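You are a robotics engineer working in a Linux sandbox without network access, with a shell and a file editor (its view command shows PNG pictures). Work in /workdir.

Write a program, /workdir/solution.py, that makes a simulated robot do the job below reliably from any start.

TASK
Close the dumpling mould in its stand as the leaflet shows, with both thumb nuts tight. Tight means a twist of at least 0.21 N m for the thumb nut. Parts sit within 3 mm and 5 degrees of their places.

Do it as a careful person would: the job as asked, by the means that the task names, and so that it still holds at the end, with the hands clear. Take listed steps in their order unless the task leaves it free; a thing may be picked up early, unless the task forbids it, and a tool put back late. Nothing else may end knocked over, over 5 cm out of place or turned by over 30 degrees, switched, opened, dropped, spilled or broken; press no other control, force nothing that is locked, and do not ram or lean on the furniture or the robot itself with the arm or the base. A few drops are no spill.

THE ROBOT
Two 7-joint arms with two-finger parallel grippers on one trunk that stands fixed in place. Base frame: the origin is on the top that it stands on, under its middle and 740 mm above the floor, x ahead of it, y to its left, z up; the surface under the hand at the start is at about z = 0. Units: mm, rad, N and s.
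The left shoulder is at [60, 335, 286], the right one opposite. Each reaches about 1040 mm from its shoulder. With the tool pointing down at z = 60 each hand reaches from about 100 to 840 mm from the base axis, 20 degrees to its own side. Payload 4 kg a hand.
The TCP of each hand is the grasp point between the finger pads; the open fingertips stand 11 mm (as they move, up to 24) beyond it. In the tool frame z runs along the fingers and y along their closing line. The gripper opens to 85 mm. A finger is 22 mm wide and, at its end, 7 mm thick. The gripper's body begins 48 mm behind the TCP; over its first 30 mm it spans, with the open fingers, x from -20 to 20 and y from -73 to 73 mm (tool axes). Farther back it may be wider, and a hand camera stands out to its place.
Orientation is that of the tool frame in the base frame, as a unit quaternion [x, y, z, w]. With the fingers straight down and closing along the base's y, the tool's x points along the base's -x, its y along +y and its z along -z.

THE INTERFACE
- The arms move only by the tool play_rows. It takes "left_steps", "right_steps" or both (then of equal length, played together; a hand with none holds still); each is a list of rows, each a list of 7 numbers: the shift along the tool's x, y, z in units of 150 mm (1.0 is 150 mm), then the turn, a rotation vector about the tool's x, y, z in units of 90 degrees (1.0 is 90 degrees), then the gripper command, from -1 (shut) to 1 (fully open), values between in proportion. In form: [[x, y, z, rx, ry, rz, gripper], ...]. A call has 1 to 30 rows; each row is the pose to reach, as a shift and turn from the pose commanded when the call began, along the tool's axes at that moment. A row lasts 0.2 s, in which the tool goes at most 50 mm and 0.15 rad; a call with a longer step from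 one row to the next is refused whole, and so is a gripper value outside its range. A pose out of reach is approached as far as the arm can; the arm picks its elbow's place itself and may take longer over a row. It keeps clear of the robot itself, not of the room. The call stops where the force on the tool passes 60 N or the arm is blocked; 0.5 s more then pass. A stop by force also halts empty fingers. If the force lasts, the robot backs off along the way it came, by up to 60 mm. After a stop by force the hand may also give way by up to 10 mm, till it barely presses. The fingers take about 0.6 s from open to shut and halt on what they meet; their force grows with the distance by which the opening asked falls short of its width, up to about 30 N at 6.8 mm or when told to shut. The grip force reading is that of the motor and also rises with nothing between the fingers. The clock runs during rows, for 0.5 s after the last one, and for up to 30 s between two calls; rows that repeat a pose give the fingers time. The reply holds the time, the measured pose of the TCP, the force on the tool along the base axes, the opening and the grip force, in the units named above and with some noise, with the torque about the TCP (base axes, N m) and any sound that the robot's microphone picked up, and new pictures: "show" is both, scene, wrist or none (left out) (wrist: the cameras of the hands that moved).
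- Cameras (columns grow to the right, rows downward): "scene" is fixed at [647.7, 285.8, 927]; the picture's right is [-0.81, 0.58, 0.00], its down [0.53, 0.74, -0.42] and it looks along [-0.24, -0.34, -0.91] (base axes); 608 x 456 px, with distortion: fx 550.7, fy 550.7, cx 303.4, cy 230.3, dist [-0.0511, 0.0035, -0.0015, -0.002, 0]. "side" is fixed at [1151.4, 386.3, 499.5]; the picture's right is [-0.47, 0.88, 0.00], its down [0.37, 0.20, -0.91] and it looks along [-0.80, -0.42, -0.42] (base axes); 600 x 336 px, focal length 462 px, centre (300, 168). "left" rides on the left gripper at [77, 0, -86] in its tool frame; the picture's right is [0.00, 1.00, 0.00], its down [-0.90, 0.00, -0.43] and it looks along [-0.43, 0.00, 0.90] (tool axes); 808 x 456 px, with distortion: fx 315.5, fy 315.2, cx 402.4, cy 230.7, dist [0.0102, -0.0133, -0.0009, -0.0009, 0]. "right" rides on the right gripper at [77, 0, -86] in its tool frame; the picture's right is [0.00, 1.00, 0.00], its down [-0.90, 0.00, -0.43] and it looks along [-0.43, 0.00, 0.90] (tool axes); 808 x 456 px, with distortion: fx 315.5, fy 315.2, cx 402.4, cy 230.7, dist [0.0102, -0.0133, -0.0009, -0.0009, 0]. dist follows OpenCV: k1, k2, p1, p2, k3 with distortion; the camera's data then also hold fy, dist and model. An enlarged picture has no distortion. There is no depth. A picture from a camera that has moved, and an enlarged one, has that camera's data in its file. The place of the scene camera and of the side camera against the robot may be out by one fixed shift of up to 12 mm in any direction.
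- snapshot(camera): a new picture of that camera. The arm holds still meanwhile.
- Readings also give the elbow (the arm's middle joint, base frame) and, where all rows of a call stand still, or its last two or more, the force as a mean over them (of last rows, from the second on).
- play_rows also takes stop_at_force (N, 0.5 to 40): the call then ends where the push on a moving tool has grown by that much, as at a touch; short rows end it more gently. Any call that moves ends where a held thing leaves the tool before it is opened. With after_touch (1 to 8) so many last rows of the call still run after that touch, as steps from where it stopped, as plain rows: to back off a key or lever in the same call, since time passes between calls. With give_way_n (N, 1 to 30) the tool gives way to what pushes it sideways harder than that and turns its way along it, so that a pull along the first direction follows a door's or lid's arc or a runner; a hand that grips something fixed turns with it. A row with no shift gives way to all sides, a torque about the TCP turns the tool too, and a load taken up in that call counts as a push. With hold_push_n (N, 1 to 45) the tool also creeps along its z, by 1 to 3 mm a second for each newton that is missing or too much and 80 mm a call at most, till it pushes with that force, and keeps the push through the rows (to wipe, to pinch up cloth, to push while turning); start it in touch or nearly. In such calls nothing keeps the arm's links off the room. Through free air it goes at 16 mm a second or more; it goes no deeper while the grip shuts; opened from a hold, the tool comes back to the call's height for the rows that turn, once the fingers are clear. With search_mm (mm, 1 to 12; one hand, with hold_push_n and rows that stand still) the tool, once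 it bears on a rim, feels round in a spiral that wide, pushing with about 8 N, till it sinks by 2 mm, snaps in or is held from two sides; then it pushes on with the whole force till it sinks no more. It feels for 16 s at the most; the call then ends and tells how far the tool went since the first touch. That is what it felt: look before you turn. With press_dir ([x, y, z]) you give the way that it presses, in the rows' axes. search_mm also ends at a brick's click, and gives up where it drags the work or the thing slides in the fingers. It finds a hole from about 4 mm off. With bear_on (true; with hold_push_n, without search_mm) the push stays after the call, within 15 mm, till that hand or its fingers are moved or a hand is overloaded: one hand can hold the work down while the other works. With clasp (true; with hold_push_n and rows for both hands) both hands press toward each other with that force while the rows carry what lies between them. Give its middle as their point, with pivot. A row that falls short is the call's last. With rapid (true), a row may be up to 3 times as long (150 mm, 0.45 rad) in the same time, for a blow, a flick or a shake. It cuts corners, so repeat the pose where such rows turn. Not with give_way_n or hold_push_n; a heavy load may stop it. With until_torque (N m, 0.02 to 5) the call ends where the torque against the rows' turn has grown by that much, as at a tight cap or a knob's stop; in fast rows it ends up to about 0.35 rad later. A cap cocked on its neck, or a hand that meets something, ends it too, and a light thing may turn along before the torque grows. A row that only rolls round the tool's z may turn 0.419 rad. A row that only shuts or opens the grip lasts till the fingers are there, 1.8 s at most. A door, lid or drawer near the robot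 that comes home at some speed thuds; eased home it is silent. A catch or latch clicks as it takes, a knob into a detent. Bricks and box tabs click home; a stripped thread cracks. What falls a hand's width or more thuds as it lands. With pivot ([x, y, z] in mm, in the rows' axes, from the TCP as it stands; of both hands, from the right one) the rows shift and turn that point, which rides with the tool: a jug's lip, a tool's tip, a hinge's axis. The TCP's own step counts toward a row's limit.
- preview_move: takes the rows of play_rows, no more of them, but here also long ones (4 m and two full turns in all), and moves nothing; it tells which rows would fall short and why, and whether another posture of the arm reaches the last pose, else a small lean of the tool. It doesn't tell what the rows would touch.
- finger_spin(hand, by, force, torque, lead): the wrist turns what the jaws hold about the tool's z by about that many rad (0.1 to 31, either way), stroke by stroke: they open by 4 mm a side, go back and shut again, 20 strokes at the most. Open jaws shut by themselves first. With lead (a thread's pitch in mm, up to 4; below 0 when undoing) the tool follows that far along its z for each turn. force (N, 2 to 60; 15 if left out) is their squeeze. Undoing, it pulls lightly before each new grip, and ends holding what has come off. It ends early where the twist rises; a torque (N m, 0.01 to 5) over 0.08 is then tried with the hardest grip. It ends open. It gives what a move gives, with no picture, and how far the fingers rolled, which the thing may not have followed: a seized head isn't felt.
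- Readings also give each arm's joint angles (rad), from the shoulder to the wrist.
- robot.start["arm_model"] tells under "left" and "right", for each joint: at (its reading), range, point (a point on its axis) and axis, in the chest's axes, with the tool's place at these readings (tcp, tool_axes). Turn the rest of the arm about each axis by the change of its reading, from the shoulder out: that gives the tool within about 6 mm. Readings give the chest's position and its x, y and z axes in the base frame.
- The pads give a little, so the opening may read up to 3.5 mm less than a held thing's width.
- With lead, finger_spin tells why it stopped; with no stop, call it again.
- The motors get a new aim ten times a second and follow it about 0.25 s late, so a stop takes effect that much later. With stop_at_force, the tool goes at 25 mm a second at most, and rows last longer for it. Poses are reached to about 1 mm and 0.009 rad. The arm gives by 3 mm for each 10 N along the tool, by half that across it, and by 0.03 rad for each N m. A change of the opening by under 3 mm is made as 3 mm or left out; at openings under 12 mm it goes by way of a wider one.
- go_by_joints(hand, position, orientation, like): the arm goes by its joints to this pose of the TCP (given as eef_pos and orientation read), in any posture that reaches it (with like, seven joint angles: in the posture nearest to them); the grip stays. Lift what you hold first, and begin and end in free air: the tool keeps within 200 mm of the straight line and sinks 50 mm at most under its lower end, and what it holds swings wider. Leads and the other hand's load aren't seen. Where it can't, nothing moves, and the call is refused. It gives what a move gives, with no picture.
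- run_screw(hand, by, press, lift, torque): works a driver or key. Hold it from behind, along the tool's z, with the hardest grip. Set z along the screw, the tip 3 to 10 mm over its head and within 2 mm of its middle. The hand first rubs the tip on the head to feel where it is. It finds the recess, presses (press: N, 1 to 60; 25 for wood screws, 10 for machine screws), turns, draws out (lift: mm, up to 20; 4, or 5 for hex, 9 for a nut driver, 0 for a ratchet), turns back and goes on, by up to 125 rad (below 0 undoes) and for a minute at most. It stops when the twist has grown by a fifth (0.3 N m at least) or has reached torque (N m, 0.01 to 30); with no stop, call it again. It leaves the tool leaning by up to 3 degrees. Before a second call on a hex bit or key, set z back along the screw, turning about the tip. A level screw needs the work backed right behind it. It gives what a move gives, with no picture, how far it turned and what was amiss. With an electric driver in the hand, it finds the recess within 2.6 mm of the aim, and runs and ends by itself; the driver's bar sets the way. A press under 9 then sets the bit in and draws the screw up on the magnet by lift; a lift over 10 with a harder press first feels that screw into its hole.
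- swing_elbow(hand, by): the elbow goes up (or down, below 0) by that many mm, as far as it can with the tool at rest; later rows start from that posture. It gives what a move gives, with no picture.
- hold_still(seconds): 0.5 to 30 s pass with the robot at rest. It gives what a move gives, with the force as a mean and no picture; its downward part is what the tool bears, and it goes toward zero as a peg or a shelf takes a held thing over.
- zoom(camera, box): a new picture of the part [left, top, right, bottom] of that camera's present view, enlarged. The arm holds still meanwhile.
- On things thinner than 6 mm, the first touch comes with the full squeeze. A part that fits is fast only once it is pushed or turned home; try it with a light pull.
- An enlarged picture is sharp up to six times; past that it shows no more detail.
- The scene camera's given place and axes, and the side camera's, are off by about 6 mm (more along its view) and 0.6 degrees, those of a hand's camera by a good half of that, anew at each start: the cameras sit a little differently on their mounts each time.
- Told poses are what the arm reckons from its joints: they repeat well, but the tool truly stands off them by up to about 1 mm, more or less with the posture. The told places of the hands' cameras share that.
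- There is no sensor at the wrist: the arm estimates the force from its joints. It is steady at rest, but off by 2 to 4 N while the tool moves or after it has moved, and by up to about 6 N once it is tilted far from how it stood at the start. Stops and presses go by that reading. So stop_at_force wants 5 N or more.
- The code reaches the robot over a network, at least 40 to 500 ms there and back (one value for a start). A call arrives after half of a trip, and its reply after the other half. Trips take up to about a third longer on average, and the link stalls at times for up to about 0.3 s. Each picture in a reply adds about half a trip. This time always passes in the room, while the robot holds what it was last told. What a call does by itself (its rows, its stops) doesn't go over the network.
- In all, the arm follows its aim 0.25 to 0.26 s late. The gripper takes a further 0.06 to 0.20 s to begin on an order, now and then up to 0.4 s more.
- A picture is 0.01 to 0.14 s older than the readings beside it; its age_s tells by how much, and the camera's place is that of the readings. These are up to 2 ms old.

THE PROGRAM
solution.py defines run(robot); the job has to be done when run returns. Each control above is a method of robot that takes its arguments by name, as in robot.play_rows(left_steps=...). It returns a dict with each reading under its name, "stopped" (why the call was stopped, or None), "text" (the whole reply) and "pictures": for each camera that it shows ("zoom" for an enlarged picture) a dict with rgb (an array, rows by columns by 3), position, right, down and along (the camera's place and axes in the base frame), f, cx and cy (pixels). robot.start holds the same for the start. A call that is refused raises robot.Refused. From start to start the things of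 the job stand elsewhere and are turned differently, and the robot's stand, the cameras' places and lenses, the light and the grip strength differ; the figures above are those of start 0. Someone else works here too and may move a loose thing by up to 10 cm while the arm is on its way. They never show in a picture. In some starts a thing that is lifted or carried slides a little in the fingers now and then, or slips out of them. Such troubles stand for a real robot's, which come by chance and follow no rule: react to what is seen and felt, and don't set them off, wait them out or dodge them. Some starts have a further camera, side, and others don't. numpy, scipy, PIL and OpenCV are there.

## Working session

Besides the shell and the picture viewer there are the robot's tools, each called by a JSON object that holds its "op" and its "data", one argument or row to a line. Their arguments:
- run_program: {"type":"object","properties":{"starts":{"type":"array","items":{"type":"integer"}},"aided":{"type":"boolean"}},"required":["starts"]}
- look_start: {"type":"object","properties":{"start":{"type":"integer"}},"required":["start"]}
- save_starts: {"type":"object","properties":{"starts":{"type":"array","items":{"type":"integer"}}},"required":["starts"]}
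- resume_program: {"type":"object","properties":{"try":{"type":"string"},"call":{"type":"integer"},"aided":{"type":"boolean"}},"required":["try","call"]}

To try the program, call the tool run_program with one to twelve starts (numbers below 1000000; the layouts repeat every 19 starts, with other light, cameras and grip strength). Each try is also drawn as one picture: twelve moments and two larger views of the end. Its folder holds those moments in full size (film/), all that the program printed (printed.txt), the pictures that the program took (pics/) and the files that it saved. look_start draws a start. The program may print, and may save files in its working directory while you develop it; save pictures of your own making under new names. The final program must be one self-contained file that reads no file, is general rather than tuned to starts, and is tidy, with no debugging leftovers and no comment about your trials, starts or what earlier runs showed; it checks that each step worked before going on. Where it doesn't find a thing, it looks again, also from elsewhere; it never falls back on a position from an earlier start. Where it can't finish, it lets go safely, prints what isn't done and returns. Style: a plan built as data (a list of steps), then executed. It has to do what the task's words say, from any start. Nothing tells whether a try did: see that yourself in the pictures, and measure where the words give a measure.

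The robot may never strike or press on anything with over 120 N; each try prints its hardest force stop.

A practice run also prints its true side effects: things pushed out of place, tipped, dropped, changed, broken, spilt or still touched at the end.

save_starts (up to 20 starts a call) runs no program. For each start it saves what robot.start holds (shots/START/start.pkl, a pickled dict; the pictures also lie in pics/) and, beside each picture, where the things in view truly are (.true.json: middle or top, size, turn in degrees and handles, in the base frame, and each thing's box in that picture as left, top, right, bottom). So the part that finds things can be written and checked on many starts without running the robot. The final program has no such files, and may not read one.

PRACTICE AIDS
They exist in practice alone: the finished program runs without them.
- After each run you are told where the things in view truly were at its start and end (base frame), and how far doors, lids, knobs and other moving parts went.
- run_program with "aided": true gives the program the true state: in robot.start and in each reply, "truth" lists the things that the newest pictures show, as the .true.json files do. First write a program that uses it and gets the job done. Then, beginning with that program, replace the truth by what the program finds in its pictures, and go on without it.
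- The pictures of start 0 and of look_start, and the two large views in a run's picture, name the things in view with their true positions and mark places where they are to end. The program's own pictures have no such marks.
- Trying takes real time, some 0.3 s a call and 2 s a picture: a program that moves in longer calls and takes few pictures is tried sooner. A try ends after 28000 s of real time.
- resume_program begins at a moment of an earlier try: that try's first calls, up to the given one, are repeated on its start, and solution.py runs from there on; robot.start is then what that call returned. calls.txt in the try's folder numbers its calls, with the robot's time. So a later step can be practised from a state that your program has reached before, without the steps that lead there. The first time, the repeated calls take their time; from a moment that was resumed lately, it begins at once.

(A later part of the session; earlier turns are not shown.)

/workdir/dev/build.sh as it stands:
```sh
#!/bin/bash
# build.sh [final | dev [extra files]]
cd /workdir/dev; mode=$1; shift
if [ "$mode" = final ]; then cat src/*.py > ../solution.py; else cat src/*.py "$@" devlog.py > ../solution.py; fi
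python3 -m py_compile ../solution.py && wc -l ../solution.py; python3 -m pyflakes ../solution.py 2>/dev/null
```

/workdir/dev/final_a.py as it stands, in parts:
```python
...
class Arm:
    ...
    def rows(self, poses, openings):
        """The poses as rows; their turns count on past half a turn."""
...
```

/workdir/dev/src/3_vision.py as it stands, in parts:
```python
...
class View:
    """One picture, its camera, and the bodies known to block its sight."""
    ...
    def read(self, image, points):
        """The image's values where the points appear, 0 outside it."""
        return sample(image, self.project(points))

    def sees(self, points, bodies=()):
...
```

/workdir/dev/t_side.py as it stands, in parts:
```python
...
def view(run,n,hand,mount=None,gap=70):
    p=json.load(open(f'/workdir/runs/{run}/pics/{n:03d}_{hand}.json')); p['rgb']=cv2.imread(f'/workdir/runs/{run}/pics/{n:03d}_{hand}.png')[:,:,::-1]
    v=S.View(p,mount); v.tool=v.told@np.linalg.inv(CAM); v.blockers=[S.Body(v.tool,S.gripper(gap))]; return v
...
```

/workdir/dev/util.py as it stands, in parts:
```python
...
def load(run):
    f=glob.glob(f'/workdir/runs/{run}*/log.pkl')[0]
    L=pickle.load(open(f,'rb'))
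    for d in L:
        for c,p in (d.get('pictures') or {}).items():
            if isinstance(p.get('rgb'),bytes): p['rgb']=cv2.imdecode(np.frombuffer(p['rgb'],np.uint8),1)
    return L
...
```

{"op": "run_program", "data": {
  "starts": [300,301,302,303,304,305,306,307,308,309,310,311],
  "aided": true
}}

```text
start 300: the program ran to its end; ended at 489 s after 338 calls; force stops 0; side effects: none; picture: runs/032_start300/film.png
truly, at the start (base frame, mm): mould stand middle [658.0, -89.0, 41.0], turned 179.0 degrees; pink mould half middle [570.0, 38.0, 26.0], turned 103.0 degrees; blue mould half middle [347.0, 158.0, 26.0], turned 178.0 degrees; funnel plate middle [446.0, -80.0, 16.0], turned 16.0 degrees; thumb nut middle [493.0, 216.0, 9.0], turned 9.0 degrees; thumb nut middle [209.0, 61.0, 9.0], turned -35.0 degrees; leaflet middle [458.0, -274.0, 133.0], turned -179.0 degrees
truly, at the end (base frame, mm): mould stand middle [658.0, -90.0, 41.0], turned 179.0 degrees; pink mould half middle [670.0, -90.0, 40.0], turned 178.0 degrees; blue mould half middle [644.0, -89.0, 40.0], turned -1.0 degrees; funnel plate middle [658.0, -90.0, 82.0], turned -1.0 degrees; thumb nut middle [710.0, -90.0, 88.0], turned -75.0 degrees; thumb nut middle [606.0, -89.0, 88.0], turned -121.0 degrees
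Could not slide the blue half down beside it: INJECTED drop of the blue half at [643.7  -90.   124.2  178.74   0.11].
Could not lay the funnel plate on: INJECTED drop of the funnel plate at [659.5  -89.7  145.4   89.11   0.41].
Could not start the first thumb nut: the thumb nut slipped out of the fingers.
Could not start the first thumb nut: the thumb nut slipped out of the fingers.
Could not start the second thumb nut: INJECTED drop of the thumb nut at [ 300.1    27.3    56.5  -144.94    0.41].
cpu 67 calls 338

start 301: the program ran to its end; ended at 664 s after 496 calls; force stops 0; side effects: none; picture: runs/032_start301/film.png
truly, at the start (base frame, mm): mould stand middle [426.0, 44.0, 41.0], turned 102.0 degrees; pink mould half middle [406.0, 225.0, 26.0], turned -173.0 degrees; blue mould half middle [406.0, -126.0, 26.0], turned -26.0 degrees; funnel plate middle [449.0, 370.0, 16.0], turned 4.0 degrees; thumb nut middle [227.0, 68.0, 9.0], turned -22.0 degrees; thumb nut middle [285.0, 79.0, 9.0], turned 94.0 degrees; leaflet middle [663.0, 114.0, 133.0], turned -94.0 degrees
truly, at the end (base frame, mm): mould stand middle [428.0, 40.0, 41.0], turned 101.0 degrees; pink mould half middle [430.0, 28.0, 40.0], turned 101.0 degrees; blue mould half middle [425.0, 53.0, 40.0], turned -79.0 degrees; funnel plate middle [427.0, 41.0, 82.0], turned -80.0 degrees; thumb nut middle [418.0, 92.0, 88.0], turned -36.0 degrees; thumb nut middle [437.0, -11.0, 88.0], turned 80.0 degrees
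Could not put the pink half in the stand: the pink half has moved.
Could not put the pink half in the stand: INJECTED drop of the pink half at [428.1   32.8  144.4  101.61   0.58].
Could not slide the blue half down beside it: INJECTED drop of the blue half at [424.2   28.6  145.2  -72.02   0.26].
Could not lay the funnel plate on: INJECTED drop of the funnel plate at [428.3   41.9  132.4   10.55   0.26].
Could not lay the funnel plate on: the funnel plate has moved.
Could not lay the funnel plate on: the left arm has no clear way to its goal.
cpu 88 calls 496

start 302: the program ran to its end; ended at 688 s after 517 calls; force stops 0; side effects: none; picture: runs/032_start302/film.png
truly, at the start (base frame, mm): mould stand middle [303.0, 141.0, 41.0], turned -7.0 degrees; pink mould half middle [254.0, 318.0, 26.0], turned -131.0 degrees; blue mould half middle [430.0, -96.0, 26.0], turned 160.0 degrees; funnel plate middle [430.0, 338.0, 16.0], turned 107.0 degrees; thumb nut middle [507.0, -1.0, 9.0], turned 73.0 degrees; thumb nut middle [298.0, 22.0, 9.0], turned -133.0 degrees; leaflet middle [662.0, 221.0, 133.0], turned -93.0 degrees
truly, at the end (base frame, mm): mould stand middle [303.0, 141.0, 41.0], turned -7.0 degrees; pink mould half middle [291.0, 142.0, 40.0], turned -7.0 degrees; blue mould half middle [317.0, 139.0, 40.0], turned 173.0 degrees; funnel plate middle [303.0, 140.0, 82.0], turned -7.0 degrees; thumb nut middle [355.0, 135.0, 88.0], turned 41.0 degrees; thumb nut middle [252.0, 147.0, 88.0], turned -143.0 degrees
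Could not put the pink half in the stand: INJECTED drop of the pink half at [284.6  174.4  136.2  -30.27   0.23].
Could not slide the blue half down beside it: INJECTED drop of the blue half at [316.3  137.9  137.   172.89   0.26].
Could not lay the funnel plate on: INJECTED drop of the funnel plate at [336.1  192.4  144.7  113.51   0.11].
Could not start the first thumb nut: INJECTED drop of the thumb nut at [ 254.6   134.1   129.   -139.4     0.11].
Could not start the first thumb nut: the thumb nut has moved.
Could not start the first thumb nut: the thumb nut has moved.
Could not start the first thumb nut: INJECTED drop of the thumb nut at [ 250.6   146.7   129.5  -131.99    0.36].
cpu 108 calls 517

start 303: the program ran to its end; ended at 375 s after 289 calls; force stops 0; side effects: none; picture: runs/032_start303/film.png
truly, at the start (base frame, mm): mould stand middle [249.0, -24.0, 41.0], turned 149.0 degrees; pink mould half middle [392.0, 194.0, 26.0], turned 175.0 degrees; blue mould half middle [190.0, 175.0, 26.0], turned -2.0 degrees; funnel plate middle [475.0, 286.0, 16.0], turned -80.0 degrees; thumb nut middle [422.0, -138.0, 9.0], turned 154.0 degrees; thumb nut middle [490.0, 63.0, 9.0], turned 169.0 degrees; leaflet middle [693.0, 158.0, 133.0], turned -91.0 degrees
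truly, at the end (base frame, mm): mould stand middle [249.0, -24.0, 41.0], turned 149.0 degrees; pink mould half middle [260.0, -31.0, 40.0], turned 149.0 degrees; blue mould half middle [238.0, -18.0, 40.0], turned -32.0 degrees; funnel plate middle [250.0, -23.0, 82.0], turned 149.0 degrees; thumb nut middle [294.0, -51.0, 88.0], turned 133.0 degrees; thumb nut middle [205.0, 3.0, 88.0], turned 99.0 degrees
Could not put the pink half in the stand: INJECTED drop of the pink half at [317.1   66.2   73.3  160.19   0.11].
Could not slide the blue half down beside it: INJECTED drop of the blue half at [221.7   40.7  144.9  -22.26   0.36].
Could not lay the funnel plate on: INJECTED drop of the funnel plate at [368.9  140.   145.4  128.82   0.26].
Could not start the first thumb nut: INJECTED drop of the thumb nut at [ 295.3   -50.2   144.7  -155.76    0.11].
Could not start the first thumb nut: INJECTED drop of the thumb nut at [ 326.6   -31.2   144.6  -159.85    0.16].
cpu 51 calls 289

start 304: the program ran to its end; ended at 613 s after 378 calls; force stops 0; side effects: none; picture: runs/032_start304/film.png
truly, at the start (base frame, mm): mould stand middle [545.0, 20.0, 41.0], turned 73.0 degrees; pink mould half middle [711.0, 18.0, 26.0], turned 73.0 degrees; blue mould half middle [402.0, 8.0, 26.0], turned -103.0 degrees; funnel plate middle [613.0, -150.0, 16.0], turned 179.0 degrees; thumb nut middle [355.0, -93.0, 9.0], turned -91.0 degrees; thumb nut middle [318.0, -29.0, 9.0], turned 61.0 degrees; leaflet middle [444.0, -323.0, 133.0], turned -176.0 degrees
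truly, at the end (base frame, mm): mould stand middle [545.0, 20.0, 41.0], turned 73.0 degrees; pink mould half middle [542.0, 8.0, 40.0], turned 73.0 degrees; blue mould half middle [549.0, 32.0, 40.0], turned -106.0 degrees; funnel plate middle [546.0, 19.0, 82.0], turned -107.0 degrees; thumb nut middle [560.0, 70.0, 88.0], turned 130.0 degrees; thumb nut middle [530.0, -30.0, 88.0], turned -11.0 degrees
Could not put the pink half in the stand: INJECTED drop of the pink half at [451.   152.7  144.9   73.07  11.67].
Could not slide the blue half down beside it: INJECTED drop of the blue half at [ 475.8    21.    128.7  -105.6     0.11].
Could not lay the funnel plate on: INJECTED drop of the funnel plate at [579.3  -65.9  129.1  125.49   0.23].
Could not start the first thumb nut: INJECTED drop of the thumb nut at [471.2  -50.7  145.2  -74.47   0.  ].
Could not start the first thumb nut: the thumb nut slipped out of the fingers.
Could not start the first thumb nut: INJECTED drop of the thumb nut at [399.8  -11.   175.   -60.08  38.39].
Could not start the second thumb nut: the right arm has no clear way to its goal.
Could not start the second thumb nut: the thumb nut slipped out of the fingers.
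cpu 97 calls 378

start 305: the program ran to its end; ended at 652 s after 452 calls; force stops 0; side effects: none; picture: runs/032_start305/film.png
truly, at the start (base frame, mm): mould stand middle [278.0, 51.0, 41.0], turned -109.0 degrees; pink mould half middle [247.0, 301.0, 26.0], turned -153.0 degrees; blue mould half middle [384.0, 194.0, 26.0], turned -72.0 degrees; funnel plate middle [345.0, 446.0, 16.0], turned 82.0 degrees; thumb nut middle [265.0, -204.0, 9.0], turned 109.0 degrees; thumb nut middle [456.0, 65.0, 9.0], turned 79.0 degrees; leaflet middle [627.0, 182.0, 133.0], turned -92.0 degrees
truly, at the end (base frame, mm): mould stand middle [278.0, 51.0, 41.0], turned -109.0 degrees; pink mould half middle [282.0, 63.0, 40.0], turned -108.0 degrees; blue mould half middle [273.0, 39.0, 40.0], turned 72.0 degrees; funnel plate middle [277.0, 51.0, 82.0], turned 72.0 degrees; thumb nut middle [261.0, 2.0, 88.0], turned 73.0 degrees; thumb nut middle [294.0, 101.0, 88.0], turned 6.0 degrees
Could not put the pink half in the stand: INJECTED drop of the pink half at [ 284.7    61.9    88.1  -109.28    1.18].
Could not slide the blue half down beside it: INJECTED drop of the blue half at [ 273.1    38.1   124.2  -109.63    0.23].
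Could not lay the funnel plate on: the funnel plate slipped out of the fingers.
Could not lay the funnel plate on: INJECTED drop of the funnel plate at [301.2  177.4  137.7  164.26   0.26].
Could not start the second thumb nut: the left arm has no clear way to its goal.
Could not recover: it found no way there; nothing moved.
Could not start the second thumb nut: INJECTED drop of the thumb nut at [289.9  -57.5  112.8  111.6    0.11].
Could not start the second thumb nut: INJECTED drop of the thumb nut at [279.4  -38.7  120.9  111.6    0.23].
Could not start the second thumb nut: the left arm has no clear way to its goal.
cpu 92 calls 451

start 306: the program ran to its end; ended at 776 s after 469 calls; force stops 0; side effects: none; picture: runs/032_start306/film.png
truly, at the start (base frame, mm): mould stand middle [272.0, 78.0, 41.0], turned 156.0 degrees; pink mould half middle [374.0, 215.0, 26.0], turned -143.0 degrees; blue mould half middle [460.0, -106.0, 26.0], turned 53.0 degrees; funnel plate middle [444.0, 397.0, 16.0], turned -167.0 degrees; thumb nut middle [468.0, 106.0, 9.0], turned -77.0 degrees; thumb nut middle [533.0, 36.0, 9.0], turned -175.0 degrees; leaflet middle [678.0, 132.0, 133.0], turned -92.0 degrees
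truly, at the end (base frame, mm): mould stand middle [272.0, 78.0, 41.0], turned 156.0 degrees; pink mould half middle [283.0, 73.0, 40.0], turned 156.0 degrees; blue mould half middle [260.0, 83.0, 40.0], turned -24.0 degrees; funnel plate middle [272.0, 77.0, 82.0], turned 156.0 degrees; thumb nut middle [320.0, 56.0, 88.0], turned 52.0 degrees; thumb nut middle [224.0, 99.0, 88.0], turned -102.0 degrees
Could not put the pink half in the stand: INJECTED drop of the pink half at [311.6  118.6  105.   175.19   0.26].
Could not slide the blue half down beside it: INJECTED drop of the blue half at [258.6   84.1  124.7  156.23   0.16].
Could not slide the blue half down beside it: the right arm has no clear way to its goal.
Could not lay the funnel plate on: INJECTED drop of the funnel plate at [313.   199.4   69.2  102.75   0.11].
Could not lay the funnel plate on: the funnel plate slipped out of the fingers.
Could not lay the funnel plate on: the left arm has no clear way to its goal.
Could not start the first thumb nut: the thumb nut slipped out of the fingers.
Could not start the first thumb nut: INJECTED drop of the thumb nut at [ 411.5    14.5    64.9  -120.25    0.16].
Could not start the first thumb nut: INJECTED drop of the thumb nut at [449.6   73.6  117.4  -90.17  30.  ].
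Could not start the first thumb nut: the left arm has no clear way to its goal.
cpu 94 calls 469

start 307: the program ran to its end; ended at 123 s after 83 calls; force stops 0; side effects: none; picture: runs/032_start307/film.png
truly, at the start (base frame, mm): mould stand middle [460.0, 40.0, 41.0], turned -147.0 degrees; pink mould half middle [630.0, 107.0, 26.0], turned 120.0 degrees; blue mould half middle [224.0, -7.0, 26.0], turned 23.0 degrees; funnel plate middle [672.0, -104.0, 16.0], turned 26.0 degrees; thumb nut middle [279.0, -67.0, 9.0], turned -90.0 degrees; thumb nut middle [305.0, -186.0, 9.0], turned -116.0 degrees; leaflet middle [435.0, -339.0, 133.0], turned -179.0 degrees
truly, at the end (base frame, mm): mould stand middle [460.0, 40.0, 41.0], turned -147.0 degrees; pink mould half middle [630.0, 107.0, 26.0], turned 120.0 degrees; blue mould half middle [224.0, -7.0, 26.0], turned 23.0 degrees; funnel plate middle [672.0, -104.0, 16.0], turned 26.0 degrees; thumb nut middle [279.0, -67.0, 9.0], turned -90.0 degrees; thumb nut middle [305.0, -186.0, 9.0], turned -116.0 degrees
Could not find the stand: the stand is not where it was.
Could not find the stand: the stand can't be found.
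Could not find the stand: the stand can't be found.
Could not find the stand: the stand is not where it was.
Could not find the stand: the stand is not where it was.
Could not find the stand: the stand can't be found.
Could not find the stand: the stand can't be found.
Could not find the stand: the stand is not where it was.
Could not find the stand: the stand is not where it was.
Could not find the stand: the stand can't be found.
Could not find the stand: the stand can't be found.
Could not find the stand: the stand is not where it was.
Not done: find the stand.
Not done: put the pink half in the stand.
Not done: slide the blue half down beside it.
Not done: lay the funnel plate on.
Not done: start the first thumb nut.
Not done: start the second thumb nut.
cpu 12 calls 83

start 308: the program ran to its end; ended at 555 s after 357 calls; force stops 0; side effects: none; picture: runs/032_start308/film.png
truly, at the start (base frame, mm): mould stand middle [515.0, 155.0, 41.0], turned 139.0 degrees; pink mould half middle [683.0, 20.0, 26.0], turned 117.0 degrees; blue mould half middle [444.0, -143.0, 26.0], turned -153.0 degrees; funnel plate middle [844.0, -69.0, 16.0], turned -123.0 degrees; thumb nut middle [519.0, -168.0, 9.0], turned -90.0 degrees; thumb nut middle [522.0, -120.0, 9.0], turned 0.0 degrees; leaflet middle [593.0, -322.0, 133.0], turned -177.0 degrees
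truly, at the end (base frame, mm): mould stand middle [515.0, 155.0, 41.0], turned 139.0 degrees; pink mould half middle [524.0, 147.0, 40.0], turned 139.0 degrees; blue mould half middle [505.0, 164.0, 40.0], turned -41.0 degrees; funnel plate middle [515.0, 155.0, 82.0], turned -40.0 degrees; thumb nut middle [475.0, 189.0, 88.0], turned -56.0 degrees; thumb nut middle [554.0, 121.0, 88.0], turned -51.0 degrees
Could not put the pink half in the stand: INJECTED drop of the pink half at [522.6  147.    83.5  139.04   0.11].
Could not slide the blue half down beside it: INJECTED drop of the blue half at [488.8   86.8  128.8  110.94   0.41].
Could not lay the funnel plate on: INJECTED drop of the funnel plate at [507.2  -25.7   61.8  131.85  24.13].
Could not start the first thumb nut: the thumb nut has moved.
Could not start the second thumb nut: INJECTED drop of the thumb nut at [ 475.4   189.3   130.1  -165.75    0.11].
Could not start the second thumb nut: INJECTED drop of the thumb nut at [415.5 119.4  96.8 -53.9   0. ].
cpu 71 calls 357

start 309: the program ran to its end; ended at 532 s after 353 calls; force stops 0; side effects: none; picture: runs/032_start309/film.png
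truly, at the start (base frame, mm): mould stand middle [519.0, 104.0, 41.0], turned 27.0 degrees; pink mould half middle [723.0, 104.0, 26.0], turned 73.0 degrees; blue mould half middle [315.0, 63.0, 26.0], turned -158.0 degrees; funnel plate middle [758.0, -100.0, 16.0], turned -40.0 degrees; thumb nut middle [529.0, -51.0, 9.0], turned -130.0 degrees; thumb nut middle [256.0, -30.0, 9.0], turned 134.0 degrees; leaflet middle [421.0, -280.0, 133.0], turned 177.0 degrees
truly, at the end (base frame, mm): mould stand middle [519.0, 104.0, 41.0], turned 27.0 degrees; pink mould half middle [508.0, 98.0, 40.0], turned 28.0 degrees; blue mould half middle [531.0, 110.0, 40.0], turned -152.0 degrees; funnel plate middle [519.0, 104.0, 82.0], turned 27.0 degrees; thumb nut middle [473.0, 80.0, 88.0], turned -119.0 degrees; thumb nut middle [565.0, 128.0, 88.0], turned 89.0 degrees
Could not put the pink half in the stand: the pink half has moved.
Could not slide the blue half down beside it: INJECTED drop of the blue half at [ 531.2   111.9   124.5  -153.04    0.26].
Could not lay the funnel plate on: INJECTED drop of the funnel plate at [ 387.6   -61.2    65.9  -159.84   12.23].
Could not start the first thumb nut: INJECTED drop of the thumb nut at [473.4   81.3  129.4  -97.54   0.36].
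Could not start the second thumb nut: INJECTED drop of the thumb nut at [ 428.9    58.7   145.1  -121.02    0.26].
cpu 70 calls 353

start 310: the program ran to its end; ended at 655 s after 351 calls; force stops 0; side effects: none; picture: runs/032_start310/film.png
truly, at the start (base frame, mm): mould stand middle [365.0, -50.0, 41.0], turned 129.0 degrees; pink mould half middle [160.0, -61.0, 26.0], turned -90.0 degrees; blue mould half middle [560.0, 38.0, 26.0], turned 118.0 degrees; funnel plate middle [173.0, 107.0, 16.0], turned 121.0 degrees; thumb nut middle [586.0, -71.0, 9.0], turned 63.0 degrees; thumb nut middle [681.0, 36.0, 9.0], turned -4.0 degrees; leaflet middle [414.0, 334.0, 133.0], turned -1.0 degrees
truly, at the end (base frame, mm): mould stand middle [365.0, -50.0, 41.0], turned 129.0 degrees; pink mould half middle [373.0, -60.0, 40.0], turned 129.0 degrees; blue mould half middle [360.0, -24.0, 53.0], turned -13.0 degrees; funnel plate middle [173.0, 107.0, 16.0], turned 121.0 degrees; thumb nut middle [586.0, -71.0, 9.0], turned 63.0 degrees; thumb nut middle [681.0, 36.0, 9.0], turned -4.0 degrees
Could not put the pink half in the stand: INJECTED drop of the pink half at [ 251.6  -103.     70.1   134.71   12.25].
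Could not slide the blue half down beside it: INJECTED drop of the blue half at [355.5  -39.7  124.1  -50.67   0.11].
Could not slide the blue half down beside it: there is no way to take hold of the blue half.
Could not slide the blue half down beside it: there is no way to take hold of the blue half.
Could not slide the blue half down beside it: there is no way to take hold of the blue half.
Could not slide the blue half down beside it: there is no way to take hold of the blue half.
Could not slide the blue half down beside it: there is no way to take hold of the blue half.
Could not slide the blue half down beside it: there is no way to take hold of the blue half.
Could not slide the blue half down beside it: there is no way to take hold of the blue half.
Could not slide the blue half down beside it: there is no way to take hold of the blue half.
Could not slide the blue half down beside it: there is no way to take hold of the blue half.
Could not slide the blue half down beside it: there is no way to take hold of the blue half.
Could not slide the blue half down beside it: there is no way to take hold of the blue half.
Not done: slide the blue half down beside it.
Not done: lay the funnel plate on.
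Not done: start the first thumb nut.
Not done: start the second thumb nut.
cpu 172 calls 351

start 311: the program ran to its end; ended at 943 s after 688 calls; force stops 0; side effects: none; picture: runs/032_start311/film.png
truly, at the start (base frame, mm): mould stand middle [357.0, 66.0, 41.0], turned 76.0 degrees; pink mould half middle [273.0, 244.0, 26.0], turned 179.0 degrees; blue mould half middle [388.0, -97.0, 26.0], turned -132.0 degrees; funnel plate middle [501.0, 304.0, 16.0], turned -95.0 degrees; thumb nut middle [500.0, -63.0, 9.0], turned -89.0 degrees; thumb nut middle [517.0, -138.0, 9.0], turned 173.0 degrees; leaflet middle [673.0, 112.0, 133.0], turned -83.0 degrees
truly, at the end (base frame, mm): mould stand middle [357.0, 65.0, 41.0], turned 76.0 degrees; pink mould half middle [354.0, 53.0, 40.0], turned 76.0 degrees; blue mould half middle [360.0, 78.0, 40.0], turned -105.0 degrees; funnel plate middle [356.0, 65.0, 82.0], turned 75.0 degrees; thumb nut middle [344.0, 15.0, 88.0], turned -114.0 degrees; thumb nut middle [370.0, 116.0, 88.0], turned 13.0 degrees
Could not put the pink half in the stand: INJECTED drop of the pink half at [ 355.4    53.4    83.7  -104.13    0.16].
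Could not slide the blue half down beside it: INJECTED drop of the blue half at [ 361.6    78.    124.2  -104.7     0.23].
Could not lay the funnel plate on: INJECTED drop of the funnel plate at [357.2   65.5  131.5  136.21   0.26].
Could not lay the funnel plate on: the funnel plate has moved.
Could not lay the funnel plate on: the funnel plate has moved.
Could not lay the funnel plate on: the funnel plate slipped out of the fingers.
Could not start the first thumb nut: the thumb nut has moved.
Could not start the first thumb nut: INJECTED drop of the thumb nut at [464.3   19.6   61.2  104.54   0.11].
Could not start the first thumb nut: INJECTED drop of the thumb nut at [344.4   15.6  128.5  130.87   0.11].
Could not start the first thumb nut: the thumb nut slipped out of the fingers.
Could not start the second thumb nut: the thumb nut slipped out of the fingers.
Could not start the second thumb nut: the thumb nut slipped out of the fingers.
cpu 127 calls 688
```

```bash
cd /workdir/runs/032_start307; head -40 trace.txt | cut -c1-220; ls pics | grep png | tr '\n' ' '
```

```text
  [3 t0] find_leaflet() -> [ 444.   -248.      0.    179.27    0.  ] 
  [5 t4] reach(left) -> True at [318.1  660.3  380.1   70.05   0.26] q [-0.95  0.26 -0.06  1.33  0.02  1.56  2.81] droop 0 gap 85.3
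  [8 t9] reach(right) -> True at [ 320.6  -660.7   380.5   -79.29    0.11] q [-0.9   0.26  0.01  1.32  0.    1.56  2.67] droop 0 gap 85.3
  [9 t9] overview(None) -> _ 
  [9 t9] spot(pink half, _) -> ([645.  110.    0.  129.6   0. ]) 
  [9 t9] spot(blue half, _) -> ([235.  -10.    0.   14.4   0. ]) 
  [9 t9] spot(funnel plate, _) -> ([ 685.   -105.      0.     25.71    0.  ]) 
  [9 t9] spot(thumb nut, _) -> ([ 319. -188.    0.    0.    0.], [292. -65.   0.   0.   0.]) 
  [11 t14] reach(left) -> True at [475.8   45.1  145.    70.21   0.16] q [ 0.33  0.67 -0.45  1.53  0.32  1.02  1.06] droop 11 gap 85.3
  [12 t14] sight_stand(_) !! the stand is not where it was
  [12 t14] calibrate(left) !! the stand is not where it was
  [12 t14] look_over(stand) !! the stand is not where it was
Could not find the stand: the stand is not where it was.
  [12 t14] recover(None) -> None 
  [14 t17] reach(left) -> True at [380.8  140.1  350.3   60.1    0.11] q [ 0.05  0.19 -0.59  1.54  0.11  1.44  1.45] droop 2 gap 85.3
  [15 t17] overview((380, 140)) -> _ 
  [15 t17] look_over(stand) !! the stand can't be found
Could not find the stand: the stand can't be found.
  [15 t17] recover(None) -> None 
  [17 t20] reach(left) -> True at [ 380.7  -140.    350.5    60.1     0.26] q [ 0.77  0.71 -0.56  0.76  0.36  1.74  0.94] droop 12 gap 85.3
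  [18 t20] overview((380, -140)) -> _ 
  [18 t20] look_over(stand) !! the stand can't be found
Could not find the stand: the stand can't be found.
  [18 t20] recover(None) -> None 
  [18 t20] reach(left) -> False at [ 380.7  -140.    350.5    60.1     0.26] q [ 0.77  0.71 -0.56  0.76  0.36  1.74  0.94] droop 12 gap 85.3
  [23 t30] reach(left) -> True at [318.6  659.8  379.6  167.26   0.26] q [-0.64  0.25  0.37  1.34 -0.1   1.56  1.23] droop 1 gap 85.3
  [24 t30] overview((620, 0)) -> _ 
  [24 t30] spot(pink half, _) -> ([645.  110.    0.  129.6   0. ]) 
  [24 t30] spot(blue half, _) -> ([235.  -10.    0.   14.4   0. ]) 
  [24 t30] spot(funnel plate, _) -> ([ 685.   -105.      0.     25.71    0.  ]) 
  [24 t30] spot(thumb nut, _) -> ([ 319. -188.    0.    0.    0.], [292. -65.   0.   0.   0.]) 
  [26 t35] reach(left) -> True at [474.9   45.2  144.1  167.37   0.16] q [ 0.53  0.62 -0.12  1.54  0.08  0.98 -0.45] droop 1 gap 85.3
    best_of -> Fit([473.64  46.68 -10.72  32.8    0.03] q0.30 n99) (0.0s)
  [27 t35] sight_stand(_) !! the stand is not where it was
  [27 t35] calibrate(left) !! the stand is not where it was
  [27 t35] look_over(stand) !! the stand is not where it was
Could not find the stand: the stand is not where it was.
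  [27 t35] recover(None) -> None 
  [30 t41] reach(left) -> True at [ 319.2   660.5   379.5  -106.67    0.11] q [-0.5   0.27  0.58  1.34 -0.14  1.57 -0.23] droop 3 gap 85.3
  [31 t41] overview(None) -> _ 
000_left.png 000_right.png 000_scene.png 000_side.png 001_scene.png 002_left.png 003_right.png 010_scene.png 013_left.png 017_left.png 020_left.png 028_scene.png 031_left.png 037_scene.png 041_left.png 045_left.png 049_left.png 056_scene.png 069_left.png 076_scene.png 081_left.png 084_left.png 088_left.png 094_scene.png 097_left.png 
```

View /workdir/runs/032_start307/film.png

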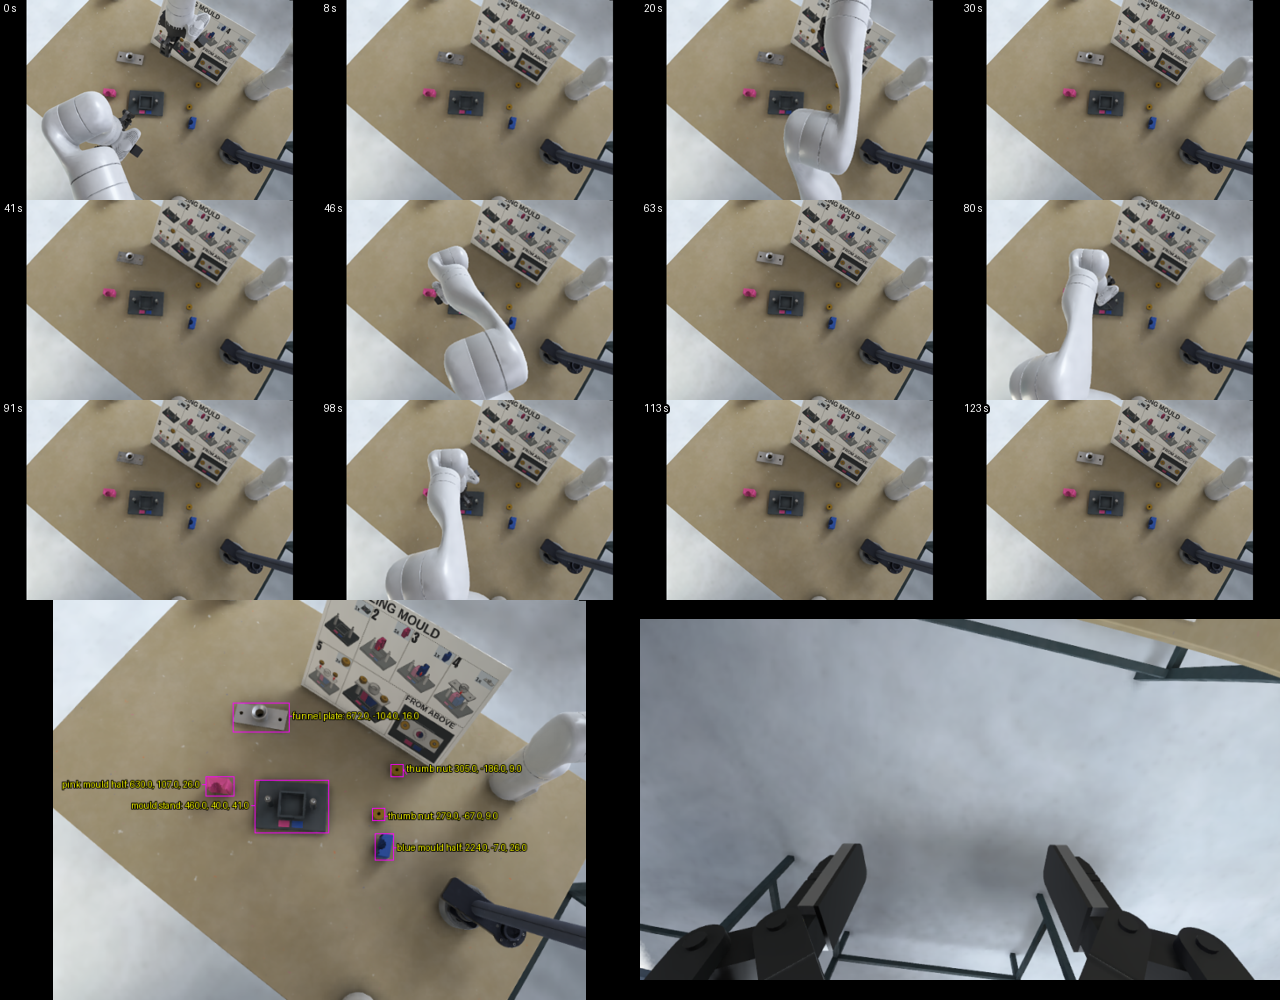

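```bash
cd /workdir/dev; cat > t_307.py <<'EOF'
from t_side import *
run='032_start307'; rows=[]
for n in (13,17,31):
    v=view(run,n,'left',None,85)
    level=np.log(cv2.GaussianBlur(v.rgb,(0,0),0.8)+8); red,blue=level[...,0]-level[...,1],level[...,2]-level[...,1]
    tan=(red>-0.03)&(red<0.3)&(blue<-0.13)&(blue>-0.45)
    P=[(460,150,0),(380,120,0),(540,-60,0),(460,40,14),(510,40,14)]
    print(n,'tan',tan.mean(),np.median(red[tan]),np.median(blue[tan]),np.median(level[...,1][tan]),'samples',[(round(float(v.read(red,np.array([[p]]))[0,0]),2),round(float(v.read(blue,np.array([[p]]))[0,0]),2),round(float(v.read(level[...,1].copy(),np.array([[p]]))[0,0]),2)) for p in P])
    c=v.colours
    rows.append(np.hstack([v.rgb,255*np.dstack([c['table'],c['dark'],c['light']])]).astype('u1')[:,:,::-1])
cv2.imwrite('/workdir/pics/a.png',np.vstack(rows))
EOF
./build.sh final; python3 t_307.py
```

```text
1762 ../solution.py
13 tan 0.005865142435296161 -0.024132252 -0.1346097 4.7719903 samples [(-0.05, -0.11, 4.86), (-0.05, -0.11, 4.87), (-0.04, -0.11, 4.75), (-0.24, 0.14, 4.07), (-0.18, 0.16, 3.69)]
17 tan 0.0027086590237971166 -0.022070885 -0.13501358 4.743695 samples [(-0.05, -0.11, 4.89), (-0.06, -0.1, 4.96), (-0.04, -0.13, 4.75), (-0.23, 0.15, 4.12), (-0.18, 0.14, 3.82)]
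31 tan 0.012099400729546638 -0.025627136 -0.1365614 4.5552115 samples [(-0.05, -0.11, 4.79), (-0.06, -0.11, 4.81), (-0.05, -0.12, 4.68), (-0.24, 0.14, 4.06), (-0.18, 0.15, 3.81)]
```

View /workdir/pics/a.png

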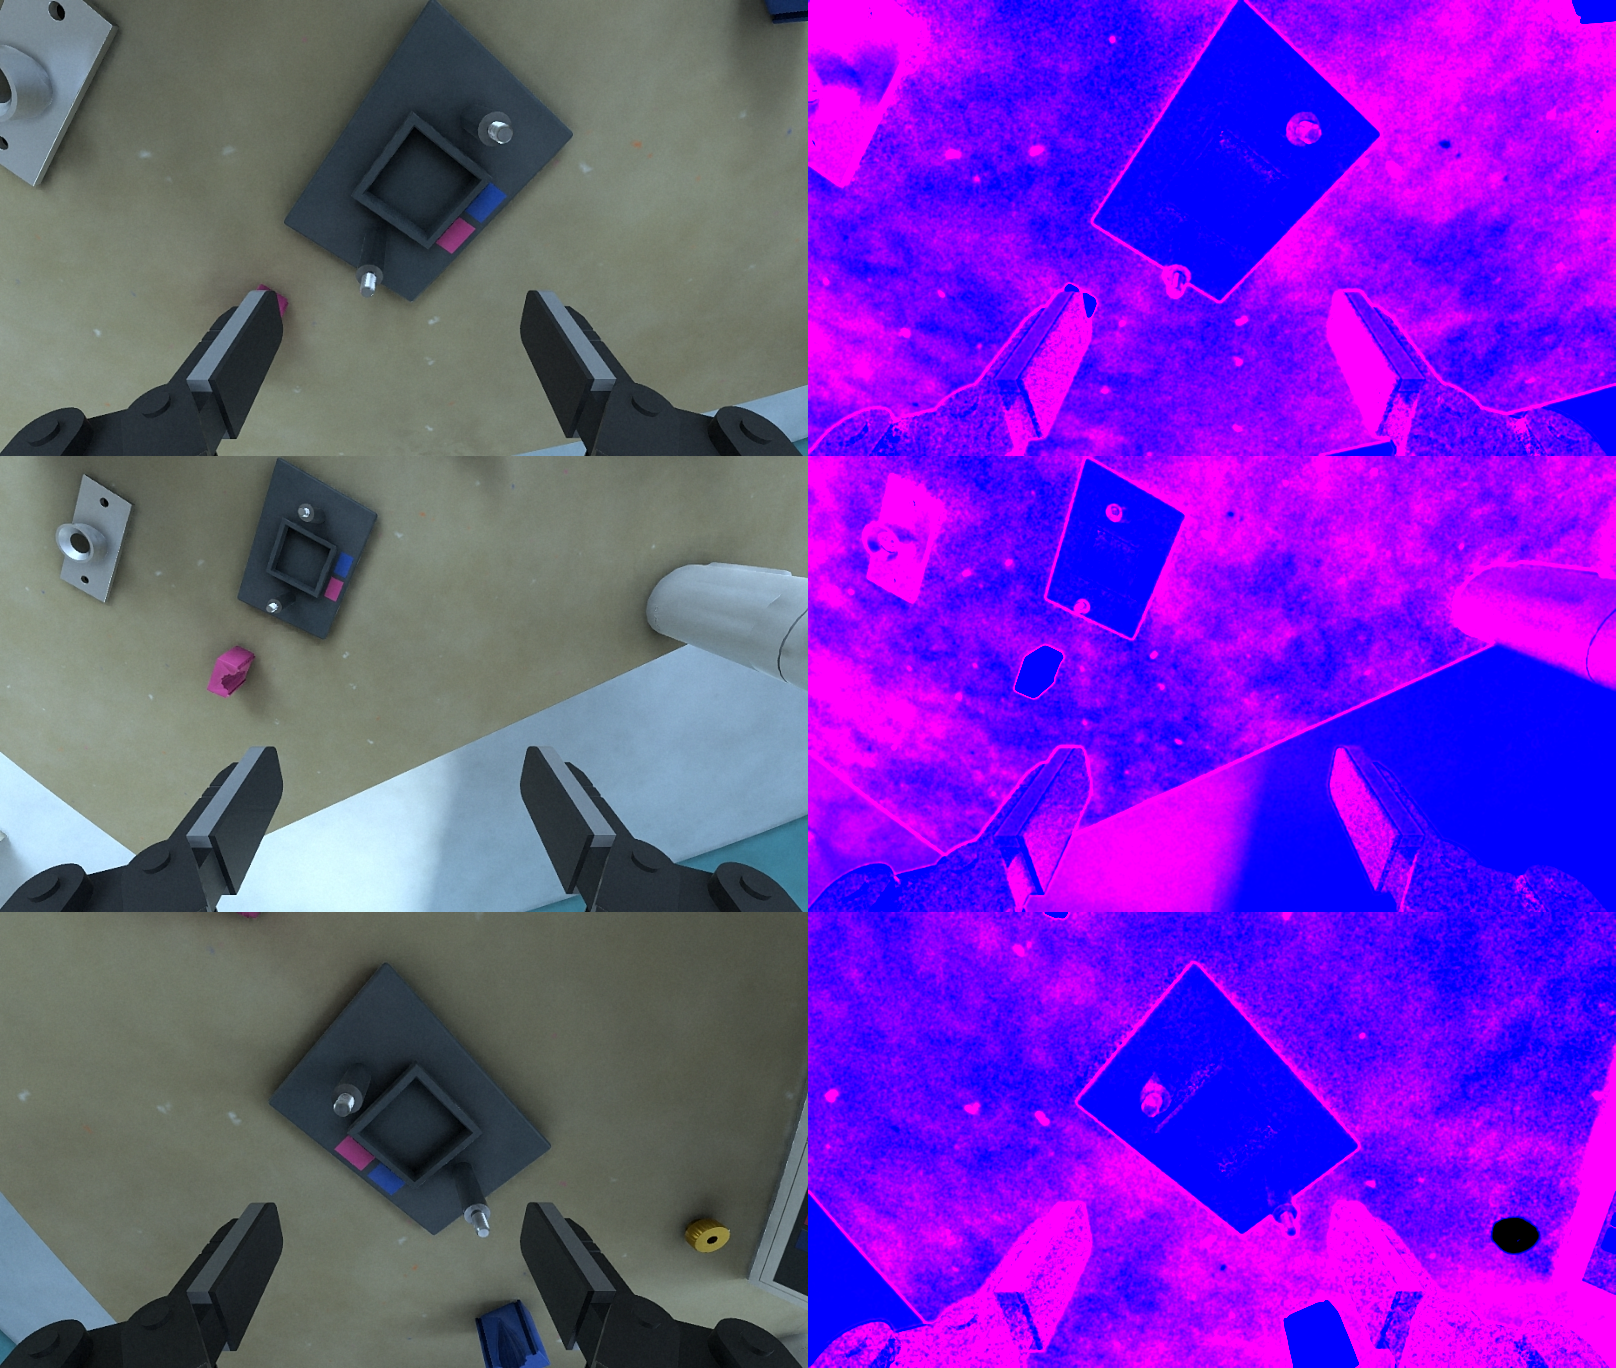

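```bash
cd /workdir; ls shots | wc -l; ls shots | sort -n | tr '\n' ' '; ls shots/0 shots/0/pics; cat dev/t_survey.py | head -50; du -sh shots; df -h /workdir | tail -1
```

```text
39
0 1 2 3 4 5 6 7 8 9 10 11 12 13 14 15 16 17 18 100 101 102 103 104 105 106 107 108 109 110 111 112 113 114 115 116 117 118 119 shots/0:
pics
start.pkl

shots/0/pics:
000_left.json
000_left.png
000_left.true.json
000_right.json
000_right.png
000_right.true.json
000_scene.json
000_scene.png
000_scene.true.json
000_side.json
000_side.png
000_side.true.json
import pickle, time, sys
src=''.join(open(f'src/{n}').read() for n in ('1_geometry.py','2_shapes.py','3_vision.py')); exec(src)
from col import things
def toolpose(st,h):
    T=pose(*st[h+'_eef_pos']); T[:3,:3]=Rotation.from_quat(st[h+'_orientation']).as_matrix(); return T
if __name__=='__main__':
  for s in range(19):
    d=pickle.load(open(f'../shots/{s}/start.pkl','rb')); T=things(s); t0=time.time()
    V={c:View(p,None,[Body(toolpose(d,c),gripper(85))] if c in('left','right') else []) for c,p in d['pictures'].items()}
    sc,L=search(LEAFLET,[V['scene'],V['left'],V['right']],(480,0),520,12)[0]
    sc2,L2=search(LEAFLET,[V['left'],V['right']],L[:2,3],40,4)[0]
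    t=[t for t in T if t['name']=='leaflet'][0]; tl=pose(*t['centre'][:2],0,t['yaw']*DEG)@pose(0,-96.5)
    e=lambda L:(inv(tl)@L)
    print(s,'leaflet %.2f'%sc,e(L)[:2,3].round(),round(yaw_of(e(L))/DEG),'%.2f'%sc2,e(L2)[:2,3].round(),round(yaw_of(e(L2))/DEG),'t %.1f'%(time.time()-t0))
    for sh,n in((STAND,'mould stand'),(PINK,'pink'),(BLUE,'blue'),(PLATE,'funnel'),(NUT,'thumb')):
        out=[]
        for c in('scene','left','right'):
            R=search(sh,[V[c]],(520,50),520,3 if sh is NUT else 5,[body(LEAFLET,L2)],3 if sh is NUT else 2)
            out.append(' '.join('%.2f%s'%(a,'*' if any(t['name'].startswith(n) and norm(F[:2,3]-t['centre'][:2])<35 for t in T) else ' ') for a,F in R))
        print('    ',n[:5].ljust(5),' | '.join(out))
    sys.stdout.flush()
199M	shots
/dev/vda        252G  9.4G   72G  12% /
```

{"op": "save_starts", "data": {
  "starts": [400,401,402,403,404,405,406,407,408,409,410,411,412,413,414,415,416,417,418,307]
}}

```text
shots/400: start.pkl, pics/000_scene.true.json, pics/000_right.true.json, pics/000_left.true.json, pics/000_side.true.json
shots/401: start.pkl, pics/000_scene.true.json, pics/000_right.true.json, pics/000_left.true.json, pics/000_side.true.json
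shots/402: start.pkl, pics/000_scene.true.json, pics/000_right.true.json, pics/000_left.true.json, pics/000_side.true.json
shots/403: start.pkl, pics/000_scene.true.json, pics/000_right.true.json, pics/000_left.true.json, pics/000_side.true.json
shots/404: start.pkl, pics/000_scene.true.json, pics/000_right.true.json, pics/000_left.true.json, pics/000_side.true.json
shots/405: start.pkl, pics/000_scene.true.json, pics/000_right.true.json, pics/000_left.true.json, pics/000_side.true.json
shots/406: start.pkl, pics/000_scene.true.json, pics/000_right.true.json, pics/000_left.true.json, pics/000_side.true.json
shots/407: start.pkl, pics/000_scene.true.json, pics/000_right.true.json, pics/000_left.true.json, pics/000_side.true.json
shots/408: start.pkl, pics/000_scene.true.json, pics/000_right.true.json, pics/000_left.true.json, pics/000_side.true.json
shots/409: start.pkl, pics/000_scene.true.json, pics/000_right.true.json, pics/000_left.true.json, pics/000_side.true.json
shots/410: start.pkl, pics/000_scene.true.json, pics/000_right.true.json, pics/000_left.true.json, pics/000_side.true.json
shots/411: start.pkl, pics/000_scene.true.json, pics/000_right.true.json, pics/000_left.true.json, pics/000_side.true.json
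shots/412: start.pkl, pics/000_scene.true.json, pics/000_right.true.json, pics/000_left.true.json, pics/000_side.true.json
shots/413: start.pkl, pics/000_scene.true.json, pics/000_right.true.json, pics/000_left.true.json, pics/000_side.true.json
shots/414: start.pkl, pics/000_scene.true.json, pics/000_right.true.json, pics/000_left.true.json, pics/000_side.true.json
shots/415: start.pkl, pics/000_scene.true.json, pics/000_right.true.json, pics/000_left.true.json, pics/000_side.true.json
shots/416: start.pkl, pics/000_scene.true.json, pics/000_right.true.json, pics/000_left.true.json, pics/000_side.true.json
shots/417: start.pkl, pics/000_scene.true.json, pics/000_right.true.json, pics/000_left.true.json, pics/000_side.true.json
shots/418: start.pkl, pics/000_scene.true.json, pics/000_right.true.json, pics/000_left.true.json, pics/000_side.true.json
shots/307: start.pkl, pics/000_scene.true.json, pics/000_right.true.json, pics/000_left.true.json, pics/000_side.true.json
```

```bash
cd /workdir/dev; cat > t_cast.py <<'EOF'
from t_side import *
import glob, re
def folders():
    out={}
    for f in glob.glob('/workdir/runs/*_start*')+glob.glob('/workdir/shots/*'):
        n=int(re.findall(r'\d+',f)[-1])
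        if glob.glob(f+'/pics/000_scene.png'): out[n]=f
    return dict(sorted(out.items()))
def pic(f,name):
    p=json.load(open(f'{f}/pics/{name}.json')); p['rgb']=cv2.imread(f'{f}/pics/{name}.png')[:,:,::-1]; return p
def logs(v):
    level=np.log(cv2.GaussianBlur(v.rgb,(0,0),0.8)+8); return np.dstack([level[...,0]-level[...,1],level[...,2]-level[...,1],level[...,1]])
if __name__=='__main__':
    import matplotlib; matplotlib.use('Agg'); import matplotlib.pyplot as plt
    R=[]
    G=np.array([(x,y,0) for x in range(150,800,10) for y in range(-300,400,10)],float)
    for n,f in folders().items():
        for c in ('scene','left','right'):
            v=S.View(pic(f,'000_'+c)); L=logs(v); ok=v.sees(G); s=v.read(L,G[ok][None])[0]
            seed=np.median(s[s[:,1]<np.percentile(s[:,1],20)],0)
            for _ in range(4): m=(np.abs(s[:,:2]-seed[:2])<0.07).all(1); seed=np.median(s[m],0)
            R.append((n,c,*seed,m.mean(),ok.sum()))
    A=np.array([r[2:] for r in R]); print(len(R)); print(np.percentile(A,[0,1,5,25,50,75,95,99,100],axis=0))
    for k in (0,1,2,3):
        o=np.argsort(A[:,k]); print(k,[(R[i][0],R[i][1],round(float(A[i,k]),2)) for i in [*o[:5],*o[-5:]]])
    fig,ax=plt.subplots(1,2,figsize=(12,5)); col=[{'scene':'r','left':'g','right':'b'}[r[1]] for r in R]
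    ax[0].scatter(A[:,0],A[:,1],c=col,s=10); ax[1].scatter(A[:,2],A[:,1],c=col,s=10); plt.savefig('/workdir/pics/a.png')
EOF
python3 t_cast.py
```

```text
Traceback (most recent call last):
  File "/workdir/dev/t_cast.py", line 14, in <module>
    import matplotlib; matplotlib.use('Agg'); import matplotlib.pyplot as plt
    ^^^^^^^^^^^^^^^^^
ModuleNotFoundError: No module named 'matplotlib'
```

```bash
cd /workdir/dev; sed -i '/matplotlib/d; /plt\./d' t_cast.py; python3 t_cast.py
```

```text
300
[[  -0.06   -0.29    4.56    0.33 2111.  ]
 [   0.01   -0.28    4.69    0.43 2193.83]
 [   0.04   -0.27    4.78    0.51 2557.75]
 [   0.08   -0.24    4.87    0.6  3287.75]
 [   0.09   -0.22    4.95    0.66 3577.  ]
 [   0.11   -0.2     5.02    0.72 4405.  ]
 [   0.14   -0.17    5.12    0.79 4550.  ]
 [   0.17   -0.15    5.21    0.83 4550.  ]
 [   0.2    -0.12    5.41    0.86 4550.  ]]
0 [(307, 'left', -0.06), (304, 'scene', -0.01), (400, 'scene', 0.0), (115, 'left', 0.01), (234, 'right', 0.02), (1006, 'right', 0.16), (11, 'scene', 0.17), (408, 'left', 0.17), (11, 'right', 0.17), (413, 'scene', 0.2)]
1 [(410, 'right', -0.29), (1011, 'scene', -0.28), (1004, 'scene', -0.28), (300, 'right', -0.28), (1006, 'right', -0.28), (411, 'scene', -0.15), (402, 'left', -0.15), (115, 'left', -0.15), (411, 'left', -0.14), (307, 'left', -0.12)]
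2 [(16, 'scene', 4.56), (1, 'scene', 4.63), (15, 'left', 4.68), (1001, 'left', 4.69), (113, 'scene', 4.71), (301, 'right', 5.17), (13, 'left', 5.21), (1000, 'right', 5.24), (246, 'right', 5.3), (306, 'right', 5.41)]
3 [(1001, 'left', 0.33), (1002, 'right', 0.4), (109, 'right', 0.4), (412, 'left', 0.43), (242, 'left', 0.44), (215, 'right', 0.83), (234, 'right', 0.83), (405, 'right', 0.84), (6, 'right', 0.85), (310, 'right', 0.86)]
```

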